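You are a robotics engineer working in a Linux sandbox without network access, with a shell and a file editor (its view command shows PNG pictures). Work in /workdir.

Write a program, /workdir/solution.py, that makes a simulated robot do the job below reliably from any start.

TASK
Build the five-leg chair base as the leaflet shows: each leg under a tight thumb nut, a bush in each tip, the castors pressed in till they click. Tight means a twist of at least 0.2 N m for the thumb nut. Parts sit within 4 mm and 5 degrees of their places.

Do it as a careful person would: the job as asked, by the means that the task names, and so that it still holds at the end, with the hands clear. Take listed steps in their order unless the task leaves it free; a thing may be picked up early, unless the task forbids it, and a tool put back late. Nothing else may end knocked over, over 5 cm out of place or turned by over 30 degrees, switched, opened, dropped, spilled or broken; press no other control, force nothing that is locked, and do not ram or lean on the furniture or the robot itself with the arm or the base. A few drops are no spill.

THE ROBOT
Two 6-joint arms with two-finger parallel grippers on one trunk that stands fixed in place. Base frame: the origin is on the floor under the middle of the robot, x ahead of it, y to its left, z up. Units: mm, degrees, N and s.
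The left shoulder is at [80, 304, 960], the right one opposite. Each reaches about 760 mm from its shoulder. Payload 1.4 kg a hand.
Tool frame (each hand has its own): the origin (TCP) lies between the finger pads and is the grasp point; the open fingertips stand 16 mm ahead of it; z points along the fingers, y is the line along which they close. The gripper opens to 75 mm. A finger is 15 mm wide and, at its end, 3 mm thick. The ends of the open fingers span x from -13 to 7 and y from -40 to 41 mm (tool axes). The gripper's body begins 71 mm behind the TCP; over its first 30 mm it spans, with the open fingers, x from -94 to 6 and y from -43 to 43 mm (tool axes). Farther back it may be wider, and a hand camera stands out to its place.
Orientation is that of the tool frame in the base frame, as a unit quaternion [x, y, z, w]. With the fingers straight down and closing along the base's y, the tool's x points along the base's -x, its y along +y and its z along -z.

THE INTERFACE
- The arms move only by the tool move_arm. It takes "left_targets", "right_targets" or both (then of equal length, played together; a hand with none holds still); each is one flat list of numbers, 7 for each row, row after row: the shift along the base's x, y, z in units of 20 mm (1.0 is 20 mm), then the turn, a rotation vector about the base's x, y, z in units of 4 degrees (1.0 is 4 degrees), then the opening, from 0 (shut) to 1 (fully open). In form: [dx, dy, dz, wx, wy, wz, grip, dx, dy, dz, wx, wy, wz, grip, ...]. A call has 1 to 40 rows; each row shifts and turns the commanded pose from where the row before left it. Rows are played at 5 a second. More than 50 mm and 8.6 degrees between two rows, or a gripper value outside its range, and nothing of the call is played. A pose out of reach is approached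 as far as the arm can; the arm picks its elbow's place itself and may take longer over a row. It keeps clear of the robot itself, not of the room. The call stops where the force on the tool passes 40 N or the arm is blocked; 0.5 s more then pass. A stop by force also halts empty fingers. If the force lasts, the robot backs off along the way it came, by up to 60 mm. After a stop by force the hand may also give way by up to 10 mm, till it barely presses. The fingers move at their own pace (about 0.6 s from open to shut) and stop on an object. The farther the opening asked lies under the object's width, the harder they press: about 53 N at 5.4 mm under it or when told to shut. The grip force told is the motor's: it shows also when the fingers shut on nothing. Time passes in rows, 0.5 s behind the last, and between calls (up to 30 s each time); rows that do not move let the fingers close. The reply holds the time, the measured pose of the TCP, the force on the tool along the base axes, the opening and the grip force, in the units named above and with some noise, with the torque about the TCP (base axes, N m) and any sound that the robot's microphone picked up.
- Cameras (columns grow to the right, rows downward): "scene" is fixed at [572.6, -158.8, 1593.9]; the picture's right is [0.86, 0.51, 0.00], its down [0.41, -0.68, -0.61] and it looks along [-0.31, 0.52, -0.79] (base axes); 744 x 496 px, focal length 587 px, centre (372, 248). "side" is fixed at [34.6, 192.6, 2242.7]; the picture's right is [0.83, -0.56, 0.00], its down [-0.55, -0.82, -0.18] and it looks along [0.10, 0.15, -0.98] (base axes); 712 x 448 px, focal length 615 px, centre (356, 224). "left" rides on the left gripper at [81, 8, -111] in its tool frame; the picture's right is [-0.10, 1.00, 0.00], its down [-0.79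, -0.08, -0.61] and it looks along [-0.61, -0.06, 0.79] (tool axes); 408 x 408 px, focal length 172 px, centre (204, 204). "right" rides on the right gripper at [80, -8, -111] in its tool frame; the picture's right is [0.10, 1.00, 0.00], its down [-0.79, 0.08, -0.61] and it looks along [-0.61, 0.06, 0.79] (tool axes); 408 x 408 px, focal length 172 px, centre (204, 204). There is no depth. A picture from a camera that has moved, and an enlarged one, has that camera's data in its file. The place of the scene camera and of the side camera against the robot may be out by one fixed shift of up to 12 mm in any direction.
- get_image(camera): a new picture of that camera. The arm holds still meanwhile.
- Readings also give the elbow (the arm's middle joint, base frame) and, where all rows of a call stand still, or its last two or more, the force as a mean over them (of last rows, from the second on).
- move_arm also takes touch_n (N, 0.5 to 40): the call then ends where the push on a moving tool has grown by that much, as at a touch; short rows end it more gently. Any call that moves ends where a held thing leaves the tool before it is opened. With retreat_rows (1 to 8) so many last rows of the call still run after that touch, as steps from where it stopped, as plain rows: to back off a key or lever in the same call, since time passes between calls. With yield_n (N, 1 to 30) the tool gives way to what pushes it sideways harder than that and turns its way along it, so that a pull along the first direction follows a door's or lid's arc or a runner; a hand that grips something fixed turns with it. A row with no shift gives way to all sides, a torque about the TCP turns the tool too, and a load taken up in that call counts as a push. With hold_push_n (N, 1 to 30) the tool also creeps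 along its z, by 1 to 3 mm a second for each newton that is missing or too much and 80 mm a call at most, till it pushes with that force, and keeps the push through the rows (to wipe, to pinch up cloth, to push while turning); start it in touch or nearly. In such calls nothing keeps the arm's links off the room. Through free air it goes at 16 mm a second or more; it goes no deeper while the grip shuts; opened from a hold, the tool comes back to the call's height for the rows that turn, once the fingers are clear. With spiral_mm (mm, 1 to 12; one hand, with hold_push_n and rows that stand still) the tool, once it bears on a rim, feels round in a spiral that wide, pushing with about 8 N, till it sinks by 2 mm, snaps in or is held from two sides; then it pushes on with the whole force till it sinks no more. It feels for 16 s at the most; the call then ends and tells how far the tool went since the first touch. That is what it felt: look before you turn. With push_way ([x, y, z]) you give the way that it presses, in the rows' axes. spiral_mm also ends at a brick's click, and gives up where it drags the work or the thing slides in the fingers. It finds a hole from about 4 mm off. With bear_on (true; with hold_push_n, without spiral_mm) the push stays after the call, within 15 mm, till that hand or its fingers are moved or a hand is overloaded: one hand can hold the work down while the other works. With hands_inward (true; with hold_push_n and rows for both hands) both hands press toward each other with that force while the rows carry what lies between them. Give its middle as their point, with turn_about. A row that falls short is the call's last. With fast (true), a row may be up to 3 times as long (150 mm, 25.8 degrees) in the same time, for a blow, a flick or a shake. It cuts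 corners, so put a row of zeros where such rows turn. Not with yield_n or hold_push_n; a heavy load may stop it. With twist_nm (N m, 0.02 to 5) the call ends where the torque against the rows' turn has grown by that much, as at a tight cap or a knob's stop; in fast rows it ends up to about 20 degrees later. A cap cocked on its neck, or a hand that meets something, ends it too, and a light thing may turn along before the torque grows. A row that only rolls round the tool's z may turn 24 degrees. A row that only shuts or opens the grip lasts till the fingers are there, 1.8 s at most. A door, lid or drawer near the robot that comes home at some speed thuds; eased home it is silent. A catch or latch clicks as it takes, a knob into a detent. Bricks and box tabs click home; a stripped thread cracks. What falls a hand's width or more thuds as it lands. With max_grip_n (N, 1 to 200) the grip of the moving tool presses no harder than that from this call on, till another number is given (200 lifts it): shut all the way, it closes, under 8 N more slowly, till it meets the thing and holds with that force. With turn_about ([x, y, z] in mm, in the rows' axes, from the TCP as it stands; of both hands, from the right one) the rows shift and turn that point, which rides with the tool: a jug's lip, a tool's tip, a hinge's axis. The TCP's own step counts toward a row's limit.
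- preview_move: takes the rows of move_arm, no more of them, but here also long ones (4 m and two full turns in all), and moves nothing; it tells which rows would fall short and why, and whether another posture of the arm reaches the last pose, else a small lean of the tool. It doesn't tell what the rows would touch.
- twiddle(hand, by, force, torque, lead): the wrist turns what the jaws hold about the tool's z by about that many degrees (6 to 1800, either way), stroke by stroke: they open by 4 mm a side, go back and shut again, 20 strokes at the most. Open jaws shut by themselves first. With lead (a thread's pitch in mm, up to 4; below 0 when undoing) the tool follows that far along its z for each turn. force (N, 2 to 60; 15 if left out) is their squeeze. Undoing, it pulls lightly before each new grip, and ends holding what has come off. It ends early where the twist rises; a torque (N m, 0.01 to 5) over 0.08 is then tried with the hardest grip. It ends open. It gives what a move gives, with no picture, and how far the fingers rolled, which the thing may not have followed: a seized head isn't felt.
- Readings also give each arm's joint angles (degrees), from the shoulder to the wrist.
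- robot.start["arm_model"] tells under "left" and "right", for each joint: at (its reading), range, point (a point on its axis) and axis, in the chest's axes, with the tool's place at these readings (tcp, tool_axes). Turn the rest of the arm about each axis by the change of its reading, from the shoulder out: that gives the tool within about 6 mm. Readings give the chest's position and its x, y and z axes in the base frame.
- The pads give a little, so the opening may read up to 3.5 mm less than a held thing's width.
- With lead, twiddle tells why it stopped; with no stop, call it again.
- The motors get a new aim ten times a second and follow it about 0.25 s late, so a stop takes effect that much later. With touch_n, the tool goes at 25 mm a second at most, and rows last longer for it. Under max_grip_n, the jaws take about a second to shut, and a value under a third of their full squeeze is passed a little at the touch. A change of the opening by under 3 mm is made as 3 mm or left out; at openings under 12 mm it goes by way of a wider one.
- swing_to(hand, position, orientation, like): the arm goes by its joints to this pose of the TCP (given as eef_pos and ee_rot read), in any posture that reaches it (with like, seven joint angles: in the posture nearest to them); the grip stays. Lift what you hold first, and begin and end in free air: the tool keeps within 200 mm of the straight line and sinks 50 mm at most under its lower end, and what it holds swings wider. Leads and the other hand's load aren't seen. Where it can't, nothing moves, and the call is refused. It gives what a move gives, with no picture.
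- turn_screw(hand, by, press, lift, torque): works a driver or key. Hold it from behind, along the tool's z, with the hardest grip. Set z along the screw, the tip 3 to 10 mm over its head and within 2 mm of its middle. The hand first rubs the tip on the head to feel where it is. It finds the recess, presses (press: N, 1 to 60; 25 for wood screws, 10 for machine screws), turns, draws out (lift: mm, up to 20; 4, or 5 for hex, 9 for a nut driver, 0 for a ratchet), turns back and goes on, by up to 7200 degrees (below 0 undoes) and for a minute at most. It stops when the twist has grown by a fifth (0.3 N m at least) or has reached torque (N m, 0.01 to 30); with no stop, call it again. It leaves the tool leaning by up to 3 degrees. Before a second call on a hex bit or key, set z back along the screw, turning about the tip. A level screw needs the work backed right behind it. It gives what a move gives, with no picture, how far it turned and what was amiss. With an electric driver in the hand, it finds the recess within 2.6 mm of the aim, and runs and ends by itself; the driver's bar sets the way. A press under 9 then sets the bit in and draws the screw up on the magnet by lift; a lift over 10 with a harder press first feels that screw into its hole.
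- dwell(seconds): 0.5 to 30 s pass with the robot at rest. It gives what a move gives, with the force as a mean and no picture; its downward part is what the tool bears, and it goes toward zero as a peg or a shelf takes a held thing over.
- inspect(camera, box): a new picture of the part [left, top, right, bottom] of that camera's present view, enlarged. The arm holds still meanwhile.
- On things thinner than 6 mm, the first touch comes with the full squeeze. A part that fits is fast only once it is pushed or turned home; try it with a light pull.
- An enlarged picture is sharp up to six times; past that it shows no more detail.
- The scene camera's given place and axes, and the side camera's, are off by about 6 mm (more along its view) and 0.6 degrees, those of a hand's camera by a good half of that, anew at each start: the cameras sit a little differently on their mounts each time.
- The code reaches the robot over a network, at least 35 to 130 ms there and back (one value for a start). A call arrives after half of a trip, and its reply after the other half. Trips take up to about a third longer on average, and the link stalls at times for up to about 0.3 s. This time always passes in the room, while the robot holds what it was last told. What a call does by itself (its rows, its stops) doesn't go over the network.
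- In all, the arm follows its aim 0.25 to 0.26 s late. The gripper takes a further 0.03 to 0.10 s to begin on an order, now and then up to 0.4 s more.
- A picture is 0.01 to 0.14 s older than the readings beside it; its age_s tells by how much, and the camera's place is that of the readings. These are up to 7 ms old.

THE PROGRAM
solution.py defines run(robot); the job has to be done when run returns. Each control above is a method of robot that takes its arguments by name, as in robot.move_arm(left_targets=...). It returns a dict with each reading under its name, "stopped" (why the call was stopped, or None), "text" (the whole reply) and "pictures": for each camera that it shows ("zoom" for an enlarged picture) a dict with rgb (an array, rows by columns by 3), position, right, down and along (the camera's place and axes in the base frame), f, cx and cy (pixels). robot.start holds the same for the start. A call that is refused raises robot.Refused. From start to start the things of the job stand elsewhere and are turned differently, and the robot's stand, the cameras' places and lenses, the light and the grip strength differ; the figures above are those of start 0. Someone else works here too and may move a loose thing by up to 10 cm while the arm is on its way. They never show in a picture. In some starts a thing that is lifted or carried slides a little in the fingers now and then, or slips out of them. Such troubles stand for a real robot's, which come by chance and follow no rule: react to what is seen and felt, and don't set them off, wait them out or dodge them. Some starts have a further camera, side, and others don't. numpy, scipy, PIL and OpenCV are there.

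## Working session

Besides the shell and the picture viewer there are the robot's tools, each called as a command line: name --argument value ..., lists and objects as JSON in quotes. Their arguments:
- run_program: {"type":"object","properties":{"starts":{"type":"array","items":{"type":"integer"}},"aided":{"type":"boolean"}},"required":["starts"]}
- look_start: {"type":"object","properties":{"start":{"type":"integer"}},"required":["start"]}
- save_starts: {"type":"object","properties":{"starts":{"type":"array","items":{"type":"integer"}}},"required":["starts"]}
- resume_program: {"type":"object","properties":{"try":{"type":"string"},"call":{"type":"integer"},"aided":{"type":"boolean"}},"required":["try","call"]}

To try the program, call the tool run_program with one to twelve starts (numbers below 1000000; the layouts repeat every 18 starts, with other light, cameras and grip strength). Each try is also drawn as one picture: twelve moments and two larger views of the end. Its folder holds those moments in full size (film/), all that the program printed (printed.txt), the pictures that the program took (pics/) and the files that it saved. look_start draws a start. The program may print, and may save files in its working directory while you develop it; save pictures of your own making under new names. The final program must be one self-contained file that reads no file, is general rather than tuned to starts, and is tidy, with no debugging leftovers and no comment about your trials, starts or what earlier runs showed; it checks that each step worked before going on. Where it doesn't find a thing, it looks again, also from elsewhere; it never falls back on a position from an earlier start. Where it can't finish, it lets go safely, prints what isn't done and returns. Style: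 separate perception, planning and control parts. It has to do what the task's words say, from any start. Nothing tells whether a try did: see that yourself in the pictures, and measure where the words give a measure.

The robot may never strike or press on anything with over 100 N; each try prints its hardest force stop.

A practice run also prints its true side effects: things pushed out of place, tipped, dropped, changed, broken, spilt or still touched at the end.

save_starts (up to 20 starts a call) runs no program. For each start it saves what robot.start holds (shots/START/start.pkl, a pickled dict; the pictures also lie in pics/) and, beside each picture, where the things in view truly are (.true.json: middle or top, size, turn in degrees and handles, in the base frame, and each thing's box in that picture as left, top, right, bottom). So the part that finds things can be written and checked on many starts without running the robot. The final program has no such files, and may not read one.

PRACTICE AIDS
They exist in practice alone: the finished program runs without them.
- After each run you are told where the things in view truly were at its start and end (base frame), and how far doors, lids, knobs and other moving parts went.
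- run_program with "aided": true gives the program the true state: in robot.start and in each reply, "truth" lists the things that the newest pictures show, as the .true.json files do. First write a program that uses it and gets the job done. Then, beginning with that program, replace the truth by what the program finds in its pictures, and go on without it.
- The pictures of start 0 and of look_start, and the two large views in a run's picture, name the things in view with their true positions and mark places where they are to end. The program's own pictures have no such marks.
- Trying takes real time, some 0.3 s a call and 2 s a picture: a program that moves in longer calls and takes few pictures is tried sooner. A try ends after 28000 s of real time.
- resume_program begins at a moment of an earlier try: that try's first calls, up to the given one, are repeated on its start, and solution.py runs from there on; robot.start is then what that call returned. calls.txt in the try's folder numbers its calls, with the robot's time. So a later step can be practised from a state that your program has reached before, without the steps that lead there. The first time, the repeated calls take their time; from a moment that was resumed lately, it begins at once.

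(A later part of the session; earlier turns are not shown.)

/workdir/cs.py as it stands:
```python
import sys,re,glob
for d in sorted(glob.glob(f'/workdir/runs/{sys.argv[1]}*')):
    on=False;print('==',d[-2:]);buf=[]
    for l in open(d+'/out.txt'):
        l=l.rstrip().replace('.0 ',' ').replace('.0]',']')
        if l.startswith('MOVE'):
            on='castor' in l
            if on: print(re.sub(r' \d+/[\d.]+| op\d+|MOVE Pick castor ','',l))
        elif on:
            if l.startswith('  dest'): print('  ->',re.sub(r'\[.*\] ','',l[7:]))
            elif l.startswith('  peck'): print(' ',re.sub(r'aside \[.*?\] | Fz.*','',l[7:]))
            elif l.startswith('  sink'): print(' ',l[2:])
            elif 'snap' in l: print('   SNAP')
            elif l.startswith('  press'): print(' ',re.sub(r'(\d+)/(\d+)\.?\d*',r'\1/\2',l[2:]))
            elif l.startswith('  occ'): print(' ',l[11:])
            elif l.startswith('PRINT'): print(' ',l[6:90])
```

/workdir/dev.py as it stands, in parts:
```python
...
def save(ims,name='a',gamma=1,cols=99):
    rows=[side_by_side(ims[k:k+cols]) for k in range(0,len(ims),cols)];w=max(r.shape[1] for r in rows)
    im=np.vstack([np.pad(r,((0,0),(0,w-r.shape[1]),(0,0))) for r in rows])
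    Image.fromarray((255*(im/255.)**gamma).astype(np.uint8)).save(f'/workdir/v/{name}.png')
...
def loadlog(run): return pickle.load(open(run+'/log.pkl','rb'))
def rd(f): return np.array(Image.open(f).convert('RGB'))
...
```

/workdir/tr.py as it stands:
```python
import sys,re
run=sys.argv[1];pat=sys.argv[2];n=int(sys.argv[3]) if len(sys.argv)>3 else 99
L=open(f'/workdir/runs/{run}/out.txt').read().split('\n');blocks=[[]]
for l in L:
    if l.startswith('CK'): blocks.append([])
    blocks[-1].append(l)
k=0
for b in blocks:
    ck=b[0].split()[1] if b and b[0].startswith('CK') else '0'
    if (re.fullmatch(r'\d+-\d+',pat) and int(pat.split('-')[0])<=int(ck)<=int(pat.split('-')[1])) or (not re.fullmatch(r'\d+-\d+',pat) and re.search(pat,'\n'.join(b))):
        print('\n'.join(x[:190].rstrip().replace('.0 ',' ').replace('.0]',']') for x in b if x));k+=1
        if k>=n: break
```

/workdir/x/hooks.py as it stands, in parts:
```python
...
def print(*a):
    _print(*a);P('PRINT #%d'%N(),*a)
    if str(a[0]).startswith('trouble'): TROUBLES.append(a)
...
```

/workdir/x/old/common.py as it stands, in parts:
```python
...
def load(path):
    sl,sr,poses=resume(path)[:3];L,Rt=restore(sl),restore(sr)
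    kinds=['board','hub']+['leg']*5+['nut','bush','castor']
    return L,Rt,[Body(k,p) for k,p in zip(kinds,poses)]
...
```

```bash
cd /workdir; python - <<'E' 2>/dev/null
from dev import *
np.set_printoptions(precision=2,suppress=True,linewidth=250)
A=np.load('v/appr.npy');A=A[A[:,18]<10]
for st in (57,59,60,61,64,68):
    m=(A[:,0]==st)&(A[:,1]==1)
    B=A[m];near=B[:,5]>60
    print(st,'near',near.sum(),np.median(B[near,9:15],0),B[near,9:15].std(0))
for st in (64,68):
    B=A[(A[:,0]==st)&(A[:,1]==1)&(A[:,5]<52)]
    for b in B: print(st,int(b[2]),b[3:9].round(),'res',b[9:15],'z%.0f'%b[17],'way',b[19:25].round(1))
E
```

```text
57 near 24 [ 0.08 -0.14  0.15 -0.06  0.05 -0.04] [0.1  0.13 0.18 0.21 0.14 0.15]
59 near 20 [ 0.07 -0.03  0.09 -0.06  0.18  0.1 ] [0.08 0.1  0.23 0.21 0.1  0.14]
60 near 20 [ 0.06 -0.01  0.06  0.07 -0.09  0.01] [0.1  0.13 0.16 0.2  0.18 0.17]
61 near 24 [ 0.12 -0.05  0.07  0.04 -0.19  0.05] [0.07 0.13 0.19 0.18 0.17 0.14]
64 near 15 [ 0.12 -0.02  0.2  -0.09  0.19 -0.  ] [0.05 0.1  0.26 0.28 0.14 0.12]
68 near 19 [ 0.11 -0.06 -0.02 -0.01 -0.12 -0.03] [0.07 0.17 0.21 0.27 0.12 0.13]
64 157 [-49.  66.  51.  60.  90.  39.] res [ 0.04 -0.28 -0.25 -0.07 -0.16 -0.15] z-3 way [ 0.7  1.4  1.5 -2.8  2.1  1.2]
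64 158 [-49.  66.  50.  61.  90.  39.] res [ 0.2  -0.53 -0.33 -0.25  0.23 -0.  ] z-5 way [ 0.7  1.3  1.6 -2.8  2.1  1.2]
64 159 [-49.  66.  48.  62.  90.  39.] res [ 0.09 -0.21  0.54 -0.34 -0.06  0.09] z1 way [ 0.7  1.5  1.3 -2.5  2.1  1.2]
64 160 [-49.  66.  50.  60.  90.  39.] res [ 0.2  -0.43 -0.42 -0.06  0.23 -0.1 ] z-5 way [ 0.7  1.3  1.6 -2.8  2.1  1.2]
64 161 [-49.  66.  48.  61.  90.  39.] res [ 0.01 -0.21 -0.05  0.05 -0.07 -0.09] z-2 way [ 0.7  1.3  1.7 -2.8  2.1  1.2]
64 187 [-41.  74.  35.  61.  97.  46.] res [ 0.14 -0.8  -0.31  0.21  0.04 -0.15] z-9 way [ 0.7  1.3  1.6 -2.5  2.2  1.2]
64 272 [-30.  76.  35.  30. 115.  44.] res [ 0.01 -0.39  0.07 -0.38  0.2  -0.25] z-5 way [ 0.8  1.7  1.5 -3.   2.7  1.3]
64 646 [25. 75. 44.  6. 85. -5.] res [-0.05 -0.25  0.17 -0.28  0.15 -0.11] z-3 way [ 0.7  1.9  1.1 -3.6  2.9  1.2]
64 647 [25. 75. 44.  6. 85. -5.] res [ 0.02 -0.05 -0.13  0.02  0.23 -0.04] z-1 way [ 0.7  1.6  1.6 -3.7  2.9  1.2]
64 766 [ 35.  65.  52.  54.  79. 108.] res [0.03 0.01 0.19 0.03 0.07 0.05] z1 way [ 0.7  1.3  1.5 -2.9  2.   1.2]
68 180 [-39.  70.  42.  64.  92.  47.] res [ 0.11 -0.22  0.11 -0.11 -0.12 -0.09] z-1 way [ 0.8  1.6  1.1 -2.5  2.1  1.3]
68 181 [-39.  70.  42.  64.  92.  47.] res [ 0.2  -0.47 -0.69 -0.16  0.18  0.1 ] z-7 way [ 0.8  1.6  1.2 -2.5  2.1  1.3]
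68 182 [-39.  71.  40.  66.  92.  47.] res [ 0.07 -0.5  -0.21 -0.21 -0.22 -0.02] z-5 way [ 0.7  1.7  1.1 -2.4  2.   1.2]
68 213 [-27.  72.  39.  48. 117.  52.] res [ 0.03 -0.75 -0.1  -0.14 -0.15 -0.02] z-8 way [ 0.7  1.6  1.9 -3.2  2.4  1.2]
68 214 [-27.  73.  36.  50. 117.  52.] res [ 0.13 -0.77  0.73 -0.47  0.04 -0.12] z-4 way [ 0.7  1.5  1.9 -3.   2.3  1.2]
68 340 [39. 65. 51. 58. 92. 80.] res [ 0.17 -0.14  0.13  0.02 -0.23 -0.06] z-1 way [ 0.7  1.6  1.4 -2.9  2.1  1.2]
68 1504 [ 60.  70.  44.  22. 137.  38.] res [ 0.1  -0.34  0.59 -0.6   0.06 -0.11] z-1 way [ 0.7  2.2  1.8 -4.6  3.2  1.3]
```

```bash
cd /workdir; grep -n -E 'PRINT' runs/044_start68/out.txt | cut -c1-90; tail -75 runs/044_start68/out.txt | cut -c1-150 | sed 's/\.0 / /g' | grep -v -E '^(CK|survey)'; python cs.py 044_start68 | tail -3 >/dev/null
```

```text
67:PRINT #264 trouble: the leg is not where it was
227:PRINT #859 trouble: the bush is not where it was
233:PRINT #874 trouble: the bush is not where it was
239:PRINT #889 trouble: the bush is not where it was
245:PRINT #904 trouble: the bush is not where it was
297:PRINT #1224 trouble: the hand met something on its way down
303:PRINT #1247 trouble: the hand met something on its way down
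327:PRINT #1308 trouble: the castor does not sit at its place
367:PRINT #1415 trouble: the castor does not sit at its place
380:PRINT #1455 trouble: the castor does not sit at its place
416:PRINT #1541 trouble: the bush does not show under the castor
437:PRINT #1596 trouble: the castor has slid in the fingers
440:PRINT #1602 trouble: the left arm was stopped in row 7 (left hand): the force on the t
443:PRINT #1608 trouble: the left arm was stopped in row 4 (left hand): the force on the t
446:PRINT #1614 trouble: the left arm was stopped in row 6 (left hand): the force on the t
449:PRINT #1620 trouble: the left arm was stopped in row 5 (left hand): the force on the t
450:PRINT #1620 gave up the hands do not get clear
453:PRINT #1627 not done: 1 of the 5 places lack their bush
454:PRINT #1627 not done: 2 of the 5 places lack their castor
  occupant #1461 castor 3 0.83 NOT [-0.2 -0.4 2.9 -0.3 -0.4 -3.5] 
  occupant #1464 castor 3 0.79 NOT [-0.2 0.4 3.1 0.2 -0.3 -3.2] 
MOVE Pick castor [274 232 833] t0 118/0.79 c11 l t20 J5+7 J6+13 el147 op67
  lower #1477 [-0.5 0.7 -0.5]
  grasp w48.2/48.6 [-0.2 0 -0.1 -0 0 -0.0]
  sink #1480 h1.6 [-0.4 0.4 -0.1 -0.2 0.1] Fz8
  !! move_arm #1488 None ['heard: snap']
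  !! move_arm #1489 stopped in row 6 (left hand): the force on the tool passed its limit at 54 N (the readings are from after the stop); the commanded
  press [-1 0.9 -2.8] 10/849.3 16/846.2 17/844.9 17/844.6 17/844.6 14/846.2 11/847.1 3/845.2 -1/845.3
  occupant #1495 castor 3 0.96 home [0 0.8 1.1 0.1 -0.1 -0.2] 
MOVE Pick castor [ 728 -211  763] t47 143/0.81 c34 r t51 J5-29 J6-44 el41 op67
  recheck #1499 True 0.63 [2.7 -5.2 -11.9 -68.7 -151.5 67.2] 
  grasp w66.6/48.6 replan
MOVE Pick castor [ 498 -171  801] t97 125/0.76 c41 l t57 J5+47 J6+38 el43 op67
  recheck #1503 True 0.80 [-0.7 -0.1 -0 0.3 -0.3 -0.6] 
  lower #1504 [0.4 1 -1.3]
  grasp w49.6/48.6 [0.9 0 -1.1 0 0.1 0.0]
  held #1508 0.76 [0.2 -0.9 -2.4 1.1 -0.5 -3.2] 
  dest None [352. 566. 769.] t15 l t56 J5-54 J6+83 el121
  held #1512 0.72 [-1.8 -0.5 0.5 0.5 -2.2 -0.4] 
  lower #1514 [-0.9 -1.4 -5.3] [-1.3 0.4 -2.0]
  recheck #1519 True 0.76 [28.6 -32.1 -4.9 -12.7 -27.5 -13.9] 
MOVE Pick castor [350 551 772] t45 160/0.76 c11 l t15 J5-13 J6+94 el112 op67
  recheck #1522 True 0.94 [2 1.1 1.4 0.3 -2.7 0.9] 
  lower #1524 [-1.8 -1 -1.4] [0.6 0.3 0.7]
  grasp w48.3/48.6 [-0.7 0 1.5 0 0 0.0]
  held #1528 0.92 [-0.4 -0 -1.1 -0 0.1 0.2] 
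  dest 0 [625. 101. 799.] t0 l t30 J5-8 J6-20 el45
  held #1533 0.96 [-0.1 0.1 -0.1 -0.1 0.3 0.0] 
  held #1537 0.93 [1.2 -0 -2.8 0 5.3 -0.0] 
PRINT #1541 trouble: the bush does not show under the castor
  held #1546 0.95 [1.3 0 -2.8 -0.1 5 -0.0] 
  dest None [311. 543. 763.] t47 l t7 J5+0 J6+9 el90
  held #1549 0.94 [-0.4 -0.1 0.4 0.1 0.3 -0.1] 
  lower #1550 [-0 0.6 0.6]
  recheck #1555 True 0.93 [0.5 -0.6 -0.2 0.1 -0.3 -0.2] 
  occupant #1558 castor 0 0.17 NOT [0.4 -0.2 -1 -0.6 0.2 -108.8] 
  occupant #1561 castor 0 0.12 NOT [-0.1 -0.1 9.3 -0.2 -0.2 113.6] 
  occupant #1564 bush 0 0.86 home [-0.2 0.5 0.6 -0.6 0 -0.0] 
MOVE Pick castor [329 572 772] t47 189/0.93 c16 l t17 J5-2 J6+7 el73 op67
  recheck #1576 True 0.94 [-0 -0.8 0.3 0.1 -0.2 0.1] 
  lower #1577 [-1.4 0.1 0.5]
  grasp w48.3/48.6 [-0.7 0 1.4 0 -0.3 0.0]
  held #1581 0.98 [0.2 -0.2 -0.5 0.1 0.1 0.1] 
  dest 0 [625. 100. 799.] t0 l t30 J5+0 J6-5 el47
  held #1586 0.97 [-0.3 0.1 -0.1 -0 0 -0.0] 
  held #1590 0.95 [-0 0 -0.1 0 -0.3 0.0] 
  !! move_arm #1591 stopped in row 14 (left hand): the force on the tool passed its limit at 40 N (the readings are from after the stop); the commande
  held #1596 0.93 [4.9 0.1 -19.8 -0.2 34.9 0.1] 
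PRINT #1596 trouble: the castor has slid in the fingers
  !! move_arm #1599 stopped in row 4 (left hand): the force on the tool passed its limit at 40 N (the readings are from after the stop); the commanded
  !! move_arm #1601 stopped in row 7 (left hand): the force on the tool passed its limit at 40 N (the readings are from after the stop); the commanded
PRINT #1602 trouble: the left arm was stopped in row 7 (left hand): the force on the tool passed its limit at 40 N (the readings are from after the st
  !! move_arm #1605 stopped in row 6 (left hand): the force on the tool passed its limit at 40 N (the readings are from after the stop); the commanded
  !! move_arm #1607 stopped in row 4 (left hand): the force on the tool passed its limit at 40 N (the readings are from after the stop); the commanded
PRINT #1608 trouble: the left arm was stopped in row 4 (left hand): the force on the tool passed its limit at 40 N (the readings are from after the st
  !! move_arm #1611 stopped in row 4 (left hand): the force on the tool passed its limit at 40 N (the readings are from after the stop); the commanded
  !! move_arm #1613 stopped in row 6 (left hand): the force on the tool passed its limit at 40 N (the readings are from after the stop); the commanded
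PRINT #1614 trouble: the left arm was stopped in row 6 (left hand): the force on the tool passed its limit at 40 N (the readings are from after the st
  !! move_arm #1617 stopped in row 4 (left hand): the force on the tool passed its limit at 40 N (the readings are from after the stop); the commanded
  !! move_arm #1619 stopped in row 5 (left hand): the force on the tool passed its limit at 40 N (the readings are from after the stop); the commanded
PRINT #1620 trouble: the left arm was stopped in row 5 (left hand): the force on the tool passed its limit at 40 N (the readings are from after the st
PRINT #1620 gave up the hands do not get clear
  !! move_arm #1623 stopped in row 6 (left hand): the force on the tool passed its limit at 40 N (the readings are from after the stop); the commanded
  !! move_arm #1625 stopped in row 6 (left hand): the force on the tool passed its limit at 40 N (the readings are from after the stop); the commanded
PRINT #1627 not done: 1 of the 5 places lack their bush
PRINT #1627 not done: 2 of the 5 places lack their castor
END t3408 cpu871
```

```bash
cd /workdir; python cmd.py 044_start68 1582 1608 left | cut -c1-200 | sed 's/  */ /g'; r=runs/044_start68; python -c "
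from dev import *
save([rd('$r/o%s.jpg'%n) for n in ('1533_held','1537_held','1586_held','1590_held')],cols=1)
"; python - <<'E'
from dev import *
L=loadlog('runs/044_start68');print(L[1591][2]['stopped']);print(L[1599][2]['stopped'])
E
```

```text
1582 q [22.1 61.3 33.5 50.6 90.8 -5.6] cmd-q [-0.3 1.1 -1. -1.3 -0.1 -0.4] tau [-0.1 -2.2 -3.2 -3.1 0. -0.1] F [-11.9 4.3 -2.4] M [0. 0.1 0.1]
1583 q [21.9 60.2 41.6 44.3 90.2 -5.3] cmd-q [ 0.4 1.3 -0.5 -0.7 0.6 0.5] tau [ 0.5 1.9 1.7 1. -0.1 0.1] F [ 3.7 -0.5 3. ] M [ 0. 0.1 -0.1]
1587 q [22.2 63.6 34.4 48.3 90.6 -4.7] cmd-q [ 0.3 0.7 0.8 -1.6 0.5 0.4] tau [ 0.6 1.5 1.2 0.6 -0.1 0.1] F [2.5 0.2 2.4] M [ 0. 0.1 -0.1]
1591 q [22.1 69.6 28.2 53.1 90.3 -4.8] cmd-q [ 0.4 -0.3 -3.4 -0.6 0.9 0.6] tau [-0.3 -2.7 -2. -1.1 0.1 -0. ] F [-3. 0.6 -3.9] M [0.1 0.1 0. ]
1592 q [22.1 69.2 28.2 52.3 90.2 -4.8] cmd-q [ 0. 0.2 -0.1 0.8 0.1 -0. ] tau [ 0.1 -0.1 0.1 0.3 -0. -0. ] F [ 0.9 -0.3 -0.6] M [-0.1 -0.1 0. ]
1593 q [22.2 66.8 27. 53.2 90.7 -4.7] cmd-q [ 0.3 -0.9 -4. 1.3 0.5 0.3] tau [ 0.2 -2.1 -1. 0.1 0. 0.1] F [ 1.9 -0.3 -3.9] M [-0. 0. -0.1]
1597 q [22.2 67.3 26.2 53.6 90.6 -4.8] cmd-q [-0. -0.8 0.6 -0.4 0.2 0.1] tau [ 0.9 0.2 0.8 1.2 -0.2 0.1] F [ 5.5 -0.6 -0.5] M [-0. -0. -0.]
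1598 q [22.1 66.8 27.4 53. 90.6 -4.8] cmd-q [ 0.1 0.2 -1.3 0.6 0.1 -0. ] tau [ 0.8 -1.9 -2.3 -2.1 -0.2 0. ] F [-7.9 4.5 -2.2] M [-0. -0.1 -0. ]
1599 q [22. 67.1 27.8 57.1 90.5 -4.8] cmd-q [-0. -3.3 -5.9 2.5 -0.1 -0.2] tau [-0.5 0.2 1.1 1.6 0.2 -0. ] F [ 6.5 -3.5 -0.6] M [ 0.1 0.1 -0. ]
1600 q [22. 69. 27.4 57.5 90.5 -4.8] cmd-q [-0. -2.1 0.3 -0.4 0.1 -0. ] tau [ 0.3 0.7 2.3 3. -0.1 0. ] F [12.5 -4.4 -1.2] M [0. 0. 0.]
1601 q [22.1 65.4 28.6 59.9 90.5 -4.8] cmd-q [-0. -1.7 -6.6 -0.4 0.1 -0.1] tau [-0.1 -3.8 -4.1 -3.5 0. -0.1] F [-12.1 4.5 -4.7] M [0. 0.1 0. ]
1602 q [22.1 66.3 27.8 59.6 90.5 -4.8] cmd-q [-0. -1.1 0.6 0.2 0.1 0. ] tau [ 0.1 -1.6 -1.3 -0.8 -0. -0. ] F [-2.8 1.2 -2.5] M [-0. -0.1 0. ]
1603 q [22.1 66.3 27.2 60.4 90.5 -4.7] cmd-q [-0. -0.3 0.4 -0.8 0.1 -0.1] tau [-0.6 -0.3 -0.1 0. 0.2 -0. ] F [ 0.1 -1.1 -0.5] M [0. 0.1 0. ]
1604 q [22.1 66.6 27.6 60.6 90.5 -4.7] cmd-q [-0. -0.6 -0.6 -0.2 0.1 -0. ] tau [-0.4 0.7 1.5 1.9 0.1 -0. ] F [ 7.2 -3.7 0.1] M [0. 0.1 0. ]
1605 q [22.1 65.3 28. 67.2 90.4 -4.7] cmd-q [-0.2 -1.6 -6. -0. -0.1 -0.2] tau [-0.4 0.9 2.1 2.6 0.1 0.1] F [10. -4.6 0. ] M [ 0.1 0.1 -0. ]
1606 q [22. 65.8 27.1 67. 90.4 -4.8] cmd-q [ 0. -0.8 0.8 0.2 0.1 0.1] tau [-0.1 1.5 2.2 2.3 0.1 -0. ] F [ 8.8 -3.7 1.3] M [-0. 0. 0.]
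1607 q [22.2 65.5 27.5 66.2 90.5 -4.7] cmd-q [ 0.2 -1.9 -5.5 -0.9 0.7 0.5] tau [-0.5 -0.7 0.9 1.9 0.2 0. ] F [ 7.8 -4. -2.5] M [ 0. 0.1 -0. ]
1608 q [22.1 65.1 27.9 65.8 90.4 -4.7] cmd-q [ 0.1 0.1 -0.5 0.4 0.2 -0. ] tau [-0.1 0.6 1.2 1.4 0. 0.1] F [ 5.5 -2.3 0.4] M [ 0. 0.1 -0.1]
stopped in row 14 (left hand): the force on the tool passed its limit at 40 N (the readings are from after the stop); the commanded pose is now the measured one
stopped in row 4 (left hand): the force on the tool passed its limit at 40 N (the readings are from after the stop); the commanded pose is now the measured one
```

View /workdir/v/a.png

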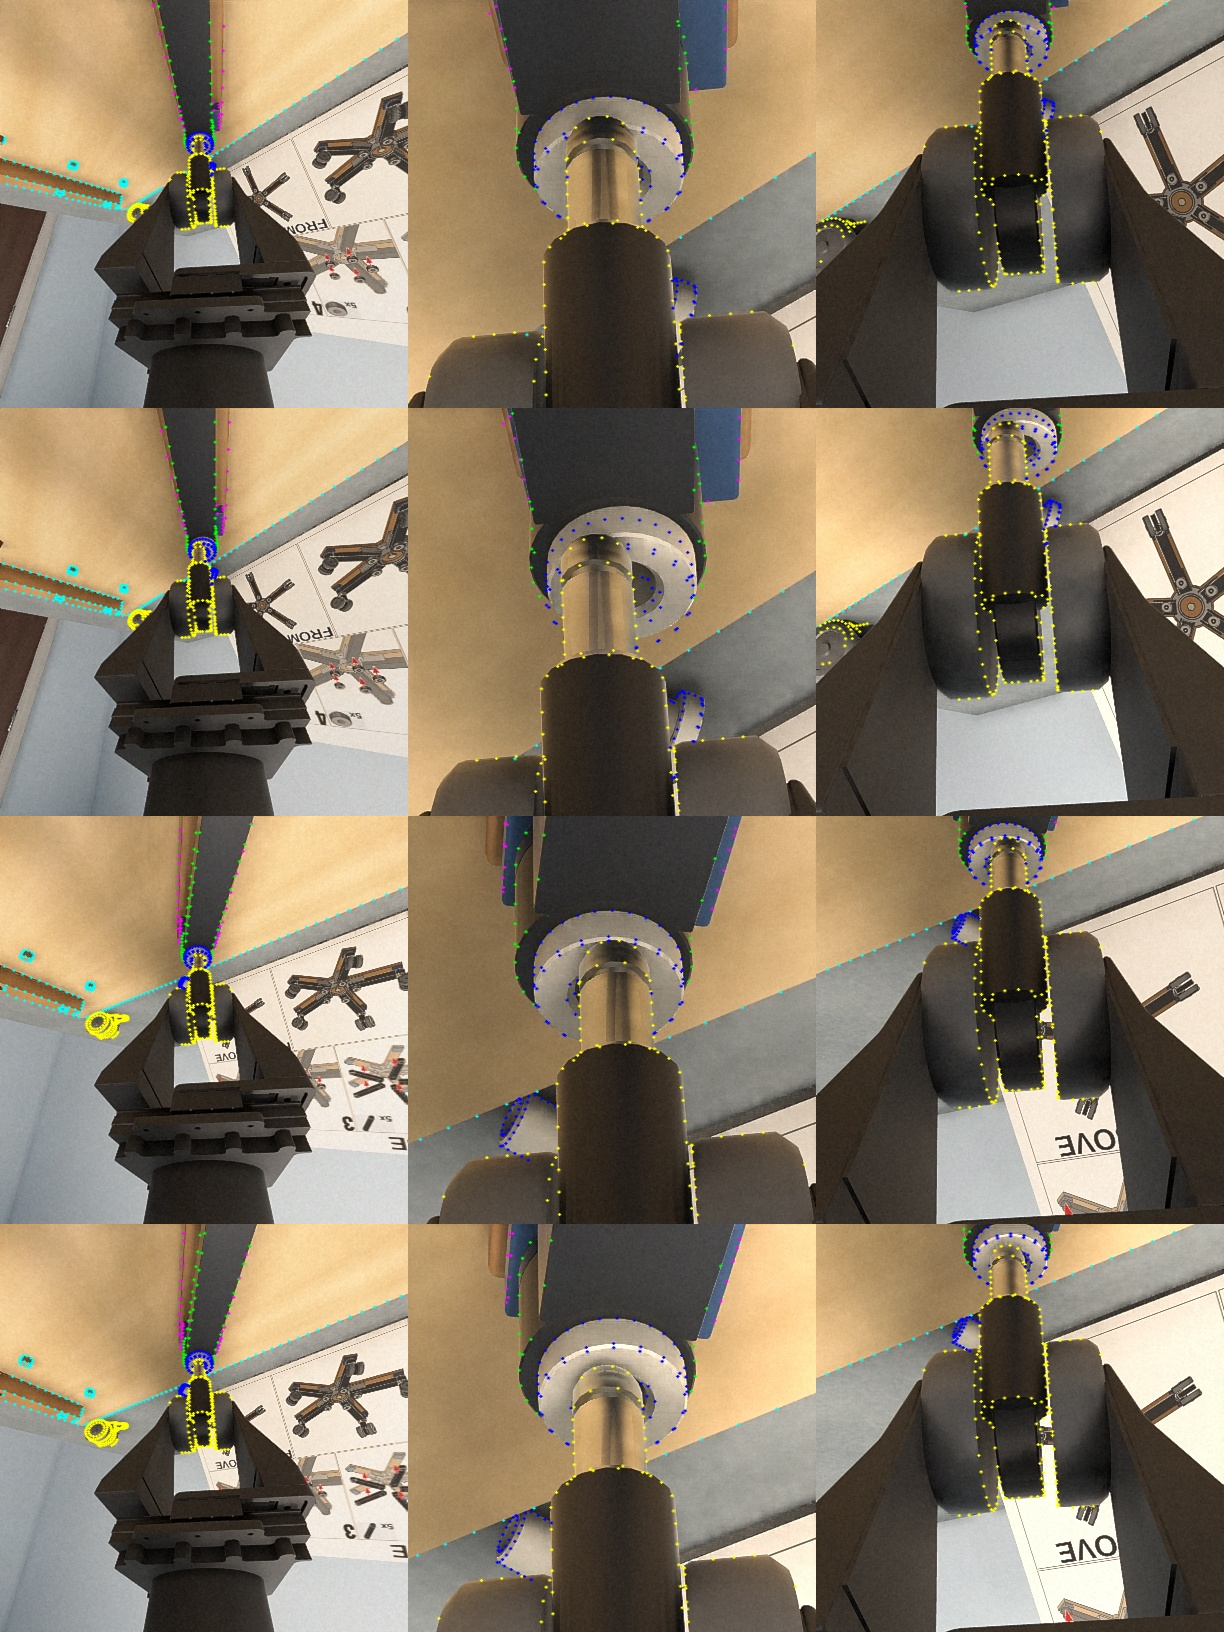

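```bash
cd /workdir; r=runs/044_start60; ls $r | grep -E 'o11(7|8|9)' | tr '\n' ' '; python -c "
from dev import *
save([rd('$r/o%s.jpg'%n) for n in ('1178_obs','1182_obs','1188_held')]+[rd('runs/044_start68/o1503_obs.jpg')],cols=2)
L=loadlog('$r')
for n in (0,1178,1182,1188): print([(t['centre'],t['tilt'],t['yaw']) for t in L[n][2]['truth'] if 'braked' in t['name']])
"; python tr.py 044_start60 'castor \[ 50[67] -13[34]' | grep -E 'MOVE|recheck' | cut -c1-130
```

```text
o1170_obs.jpg o1174_obs.jpg o1178_obs.jpg o1182_obs.jpg o1188_held.jpg o1193_held.jpg o1197_held.jpg [([296.0, -175.0, 773.0], 90, 5.0), ([416.0, -130.0, 788.0], 3, 0.0)]
[([636.0, 381.0, 818.0], 0, 36.0), ([632.0, 146.0, 818.0], 0, -37.0)]
[([636.0, 381.0, 818.0], 0, 36.0), ([632.0, 146.0, 818.0], 0, -37.0)]
[([636.0, 381.0, 818.0], 0, 36.0), ([632.0, 146.0, 818.0], 0, -37.0)]
MOVE NoneType
MOVE NoneType
MOVE Pick castor [ 506 -133  797] t118 105/0.66 c46 r t18 J5+5 J6+23 el83 op67
  recheck #1170 True 0.79 [-4.3 0.8 -17.5 1.3 30.3 1.2]
MOVE Pick castor [ 507 -133  797] t88 132/0.79 c38 l t38 J5+29 J6-116 el53 op67
  recheck #1174 True 0.71 [-54.8 0.8 -6.8 -23 -4.8 177.8]
MOVE Pick castor [ 507 -133  798] t73 149/0.71 c46 r t7 J5+0 J6+22 el61 op67
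  recheck #1178 True 0.87 [49.6 -1.1 0.5 2.2 4.4 -179.6]
MOVE Pick castor [ 507 -134  797] t75 164/0.87 c27 l t55 J5+39 J6+36 el63 op67
  recheck #1182 True 0.71 [-0.9 0.2 0.2 -0.1 -0.4 -0.2]
```

View /workdir/v/a.png

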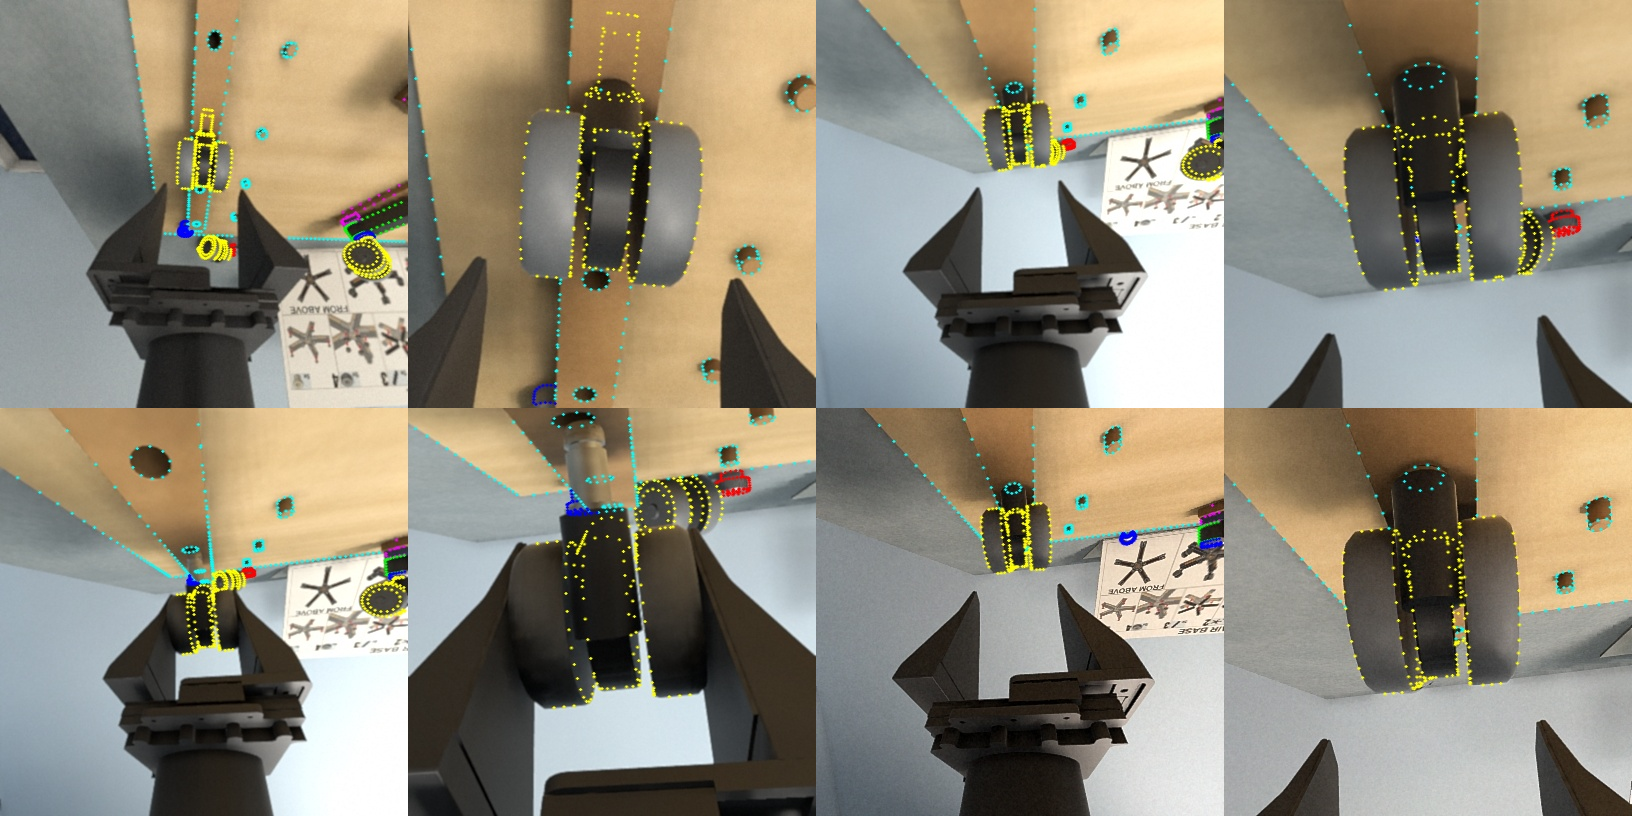

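```bash
cd /workdir; cat m/35_search.py m/00_head.py; cat ed.py t42.py x/r.py x/far.py; sed -n '/^def castor_shape/,/^def /p;/^class Body/,/^# ===/p' m/20_models.py; grep -n -E '^(RACK_HOLES|PEGS|BUSH_|LEG_|CASTOR_|SOCKET_)' m/20_models.py
```

```text
# =============================================================================
# Perception: finding the board, the hub and the leaflet
# =============================================================================

TABLE_LEVELS = np.arange(660.0, 841.0, 15.0)


def best_of(views, kind, poses, freedom, count=4, screens=()):
    """Rates rough poses of a big thing, fits the most likely ones and returns the best with its fit."""
    shape = SHAPES[kind]
    every = max(len(shape.points) // 130, 1)
    points, tangents = shape.points[::every], shape.tangents[::every]
    scores = np.concatenate([
        sum(view.agreement(transform(some, points), tangents @ np.swapaxes(some[:, :3, :3], 1, 2), 5).sum(1)
            for view in views)
        for some in np.array_split(poses, len(poses) // 2000 + 1)])
    results = []
    for _ in range(count):
        body = Body(kind, poses[scores.argmax()])
        outline = transform(body.pose, points[::20])
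        scores[length(transform(poses, points[::20]) - outline).max(1) < 25] = -np.inf
        results.append((body, Fit(views, [body], {body: freedom}, (9, 7, 5, 4, 3, 2), screens)))
    return max(results, key=lambda result: result[1].hits[result[0]])


def blue_spots(view):
    """Pixel places of small blue patches in warmer surroundings, the clearest first."""
    warmth = view.channels[..., 1]
    contrast = cv2.GaussianBlur(warmth, (0, 0), 12) - cv2.GaussianBlur(warmth, (0, 0), 2)
    peaks = (contrast == cv2.dilate(contrast, np.ones((15, 15)))) & (view.hidden == 0)
    rows, columns = np.nonzero(peaks)
    return np.c_[columns, rows][np.argsort(-contrast[peaks])[:14]] + 0.5


def find_hub(view, levels=TABLE_LEVELS):
    """The hub, by taking each blue spot for one of the pads of its jig."""
    pads = np.concatenate([view.on_level(blue_spots(view), level + CHANNEL_FLOOR) for level in levels])
    poses = shift(*pads.T)[:, None] @ turn_z(np.arange(0, 360, 2.0)) @ shift(-PAD_RADIUS, 0, -CHANNEL_FLOOR)
    return best_of([view], "hub", poses.reshape(-1, 4, 4), np.diag([15, 15, 15, 0, 0, 3.0]))


def find_board(view, hub):
    """The board on which the hub stands."""
    along, across, turn = grid(np.arange(-160, 161, 10.0), np.arange(-100, 101, 10.0), np.arange(0, 360, 1.5))
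    poses = shift(*hub.position) @ turn_z(turn) @ shift(across, along)
    warmth = cv2.GaussianBlur(view.channels[..., 1], (0, 0), 2)
    rim = np.array([(x, y, 0) for x in (-1, 0, 1) for y in (-1, -0.5, 0, 0.5, 1) if max(abs(x), abs(y)) == 1])
    contrast = 0.0
    for margin, sign in ((-15, 1), (15, -1)):
        pixels = view.project(transform(poses, rim * np.r_[BOARD_HALF + margin, 0]))
        cells = np.clip(pixels, 0, view.size - 1).astype(int)
        contrast = contrast + sign * warmth[cells[..., 1], cells[..., 0]]
    likely = poses[np.argsort(-np.clip(contrast, -0.5, 0.5).sum(1))[:6000]]
    return best_of([view], "board", likely, np.diag([15, 15, 3, 0, 0, 2.0]), 6, [hub])


def find_leaflet(views, board):
    """The leaflet behind the board; where it does not show, its place is taken to be the nearest."""
    x, y, turn = grid(np.arange(0, 121, 8.0), np.arange(-120, 121, 8.0), np.arange(-12, 12.1, 1.5))
    edge = board.pose @ shift(BOARD_HALF[0], 0, -BOARD_THICKNESS)
    leaflet, fit = best_of(views, "leaflet", edge @ shift(x, y) @ turn_z(turn), sliding(15, 3), 3)
    return leaflet if fit.support() > 0.3 else Body("leaflet", edge @ shift(35))
"""Builds the five-leg chair base: legs, thumb nuts, bushes, castors.

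Lengths are in mm and angles in degrees. A pose is a 4 x 4 matrix in the base
frame. The file has these parts: geometry, models, perception, planning,
control and the job itself.
"""
import collections
import contextlib
import functools
import itertools

import cv2
import numpy as np
from scipy.spatial.transform import Rotation


class Trouble(Exception):
    """A step could not be done as planned."""

def sub(f,a,b,n=1):
    f='/workdir/m/'+f if '/' not in f else f
    s=open(f).read();assert a in s,(f,a);open(f,'w').write(s.replace(a,b,n))
def between(f,a,b,new):
    f='/workdir/m/'+f if '/' not in f else f
    s=open(f).read();i=s.index(a);j=s.index(b,i+1) if b else len(s);open(f,'w').write(s[:i]+new+s[j:])
from dev import *
def f1(v): return '['+' '.join('%.1f'%x for x in np.ravel(v))+']'
run,n,place=sys.argv[1],int(sys.argv[2]),int(sys.argv[3]);kind=sys.argv[4]
J=job_before(run,n);S=J.scene;m=choose_move(S,J.arms,kind,S.open_places(kind),J.failures);S.loose.remove(m.part)
J,arm,views=views_at(run,n,J=J);wide=views[0];cam0=wide.camera.pose;hub0=S.hub.pose
held=held_part(views,kind,arm.tool,[m.hold],[]);print(held.support)
bearers=[S.fitted[o,place] for o in BEARERS[kind]];b0=[b.pose for b in bearers]
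free={S.hub:sliding(2,1),**{b:sliding(1.5,b.kind=='leg') for b in bearers}}
freedom={wide.camera:np.linalg.cholesky(arm.errors.camera_covariance(arm.joints,arm.sense)),**free}
bodies=[S.board,S.hub,*bearers];ims=[];scr=[S.mount,*S.bodies(),held]
def rep(t,fit=None):
    print(t,'cam',f1(difference(wide.camera.pose,cam0)),'hub',f1(difference(S.hub.pose,hub0)[[0,1,5]]),[f1(difference(b.pose,p)[[0,1,5]]) for b,p in zip(bearers,b0)],fit and ['%.2f/%d'%(fit.support(b),fit.seen[b]) for b in bodies])
    ims.append(overlay(views[1],bodies,1.3,[held]))
rep('prior')
fit=Fit([wide],bodies,freedom,screens=scr);rep('wide',fit)
fit=Fit(views,bodies,freedom,(10,7,5,3,2,2),screens=scr);rep('both',fit)
save(ims,gamma=.7)
RESUME=('041_start41',183)
def main(R):
    global JOB,BASE
    try:
        if RESUME:
            BASE=RESUME[1];JOB=J=undump(f'/workdir/runs/{RESUME[0]}/ck_{RESUME[1]}.pkl');J.scene.settle();J.scene.__dict__.setdefault('askew',set())
        else:
            JOB=J=Job(R);J.shop.get_ready();J.scene,J.handler=J.shop.scene,Handler(J.shop);J.shop.survey(J.shop.tiles())
        S=J.scene
        def dist(p): return min(length((middle(p)-shoulder(s))[:2]) for s in MIRROR)
        for n in range(14):
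            far=sorted([p for p in S.loose if p.kind in ROUND and dist(p)>668],key=dist)
            if not far or len(TROUBLES)>4: break
            checkpoint(J);part=far[0];m=next_move(S,Planner(S,J.arms,part.kind,[],True),part,J.failures)
            P('FAR %.0f'%dist(part),desc(part),'MOVE',type(m).__name__,*([desc(m.part),'c%.0f'%m.cost,gd(m.arm,m.tools[0]),'op%.0f'%m.opening] if m else []))
            if not m: S.loose.remove(part);continue
            if not J.attempt(J.carry_out,m): J.failures.append(m.tools[0])
    except (Trouble,R.Refused) as t: print('gave up',t)
    JOB.shop.park(*JOB.arms)
def castor_shape():
    """A castor, stem down and axle along y; the origin is the root of the stem."""
    shape = wheels_shape(CASTOR_AXLE)
    shape.rod(0, (-CASTOR_STEM, 0), 5.4)
    shape.outline(0, (-CASTOR_STEM + 2, 0), 5.4, 8)
    shape.rod(0, (1.8, 33.7), 9)
    shape.outline(0, (1.8, 33.7), 9, 8)
    shape.circles(0, [(-CASTOR_STEM, 4.4, 10), (-16.1, 5.4, 8), (0, 7.4, 10), (1.8, 9, 16), (33.7, 9, 16)])
    return shape


def leaflet_shape():
class Body:
    """A thing in the room: its kind and its pose."""

    def __init__(self, kind, pose, shape=None):
        self.kind, self.shape, self.pose = kind, shape or SHAPES[kind], np.array(pose)
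        self.merit = self.support = 0.0         # how clearly it was seen

    @property
    def position(self):
        return self.pose[:3, 3]

    def points(self):
        return transform(self.pose, self.shape.points)

    def solids(self):
        return [(self.pose @ pose, half, is_round) for pose, half, is_round in self.shape.solids]


# =============================================================================
9:RACK_HOLES = [(-165.0 + 76 * k, -380.0, RACK_HEIGHT) for k in range(5)]
10:PEGS = [(-165.0 + 76 * k, -310.0, 0.0) for k in range(5)]
15:LEG_HEIGHT = 22.0
16:LEG_HOLE, LEG_SOCKET = -60.7, 69.3
17:SOCKET_RADIUS = STUD_RADIUS - LEG_HOLE + LEG_SOCKET
19:BUSH_BODY, BUSH_HEIGHT = 16.0, 22.0
20:CASTOR_STEM = 21.2
21:CASTOR_AXLE = np.array([16.8, 0.0, 30.7])
```

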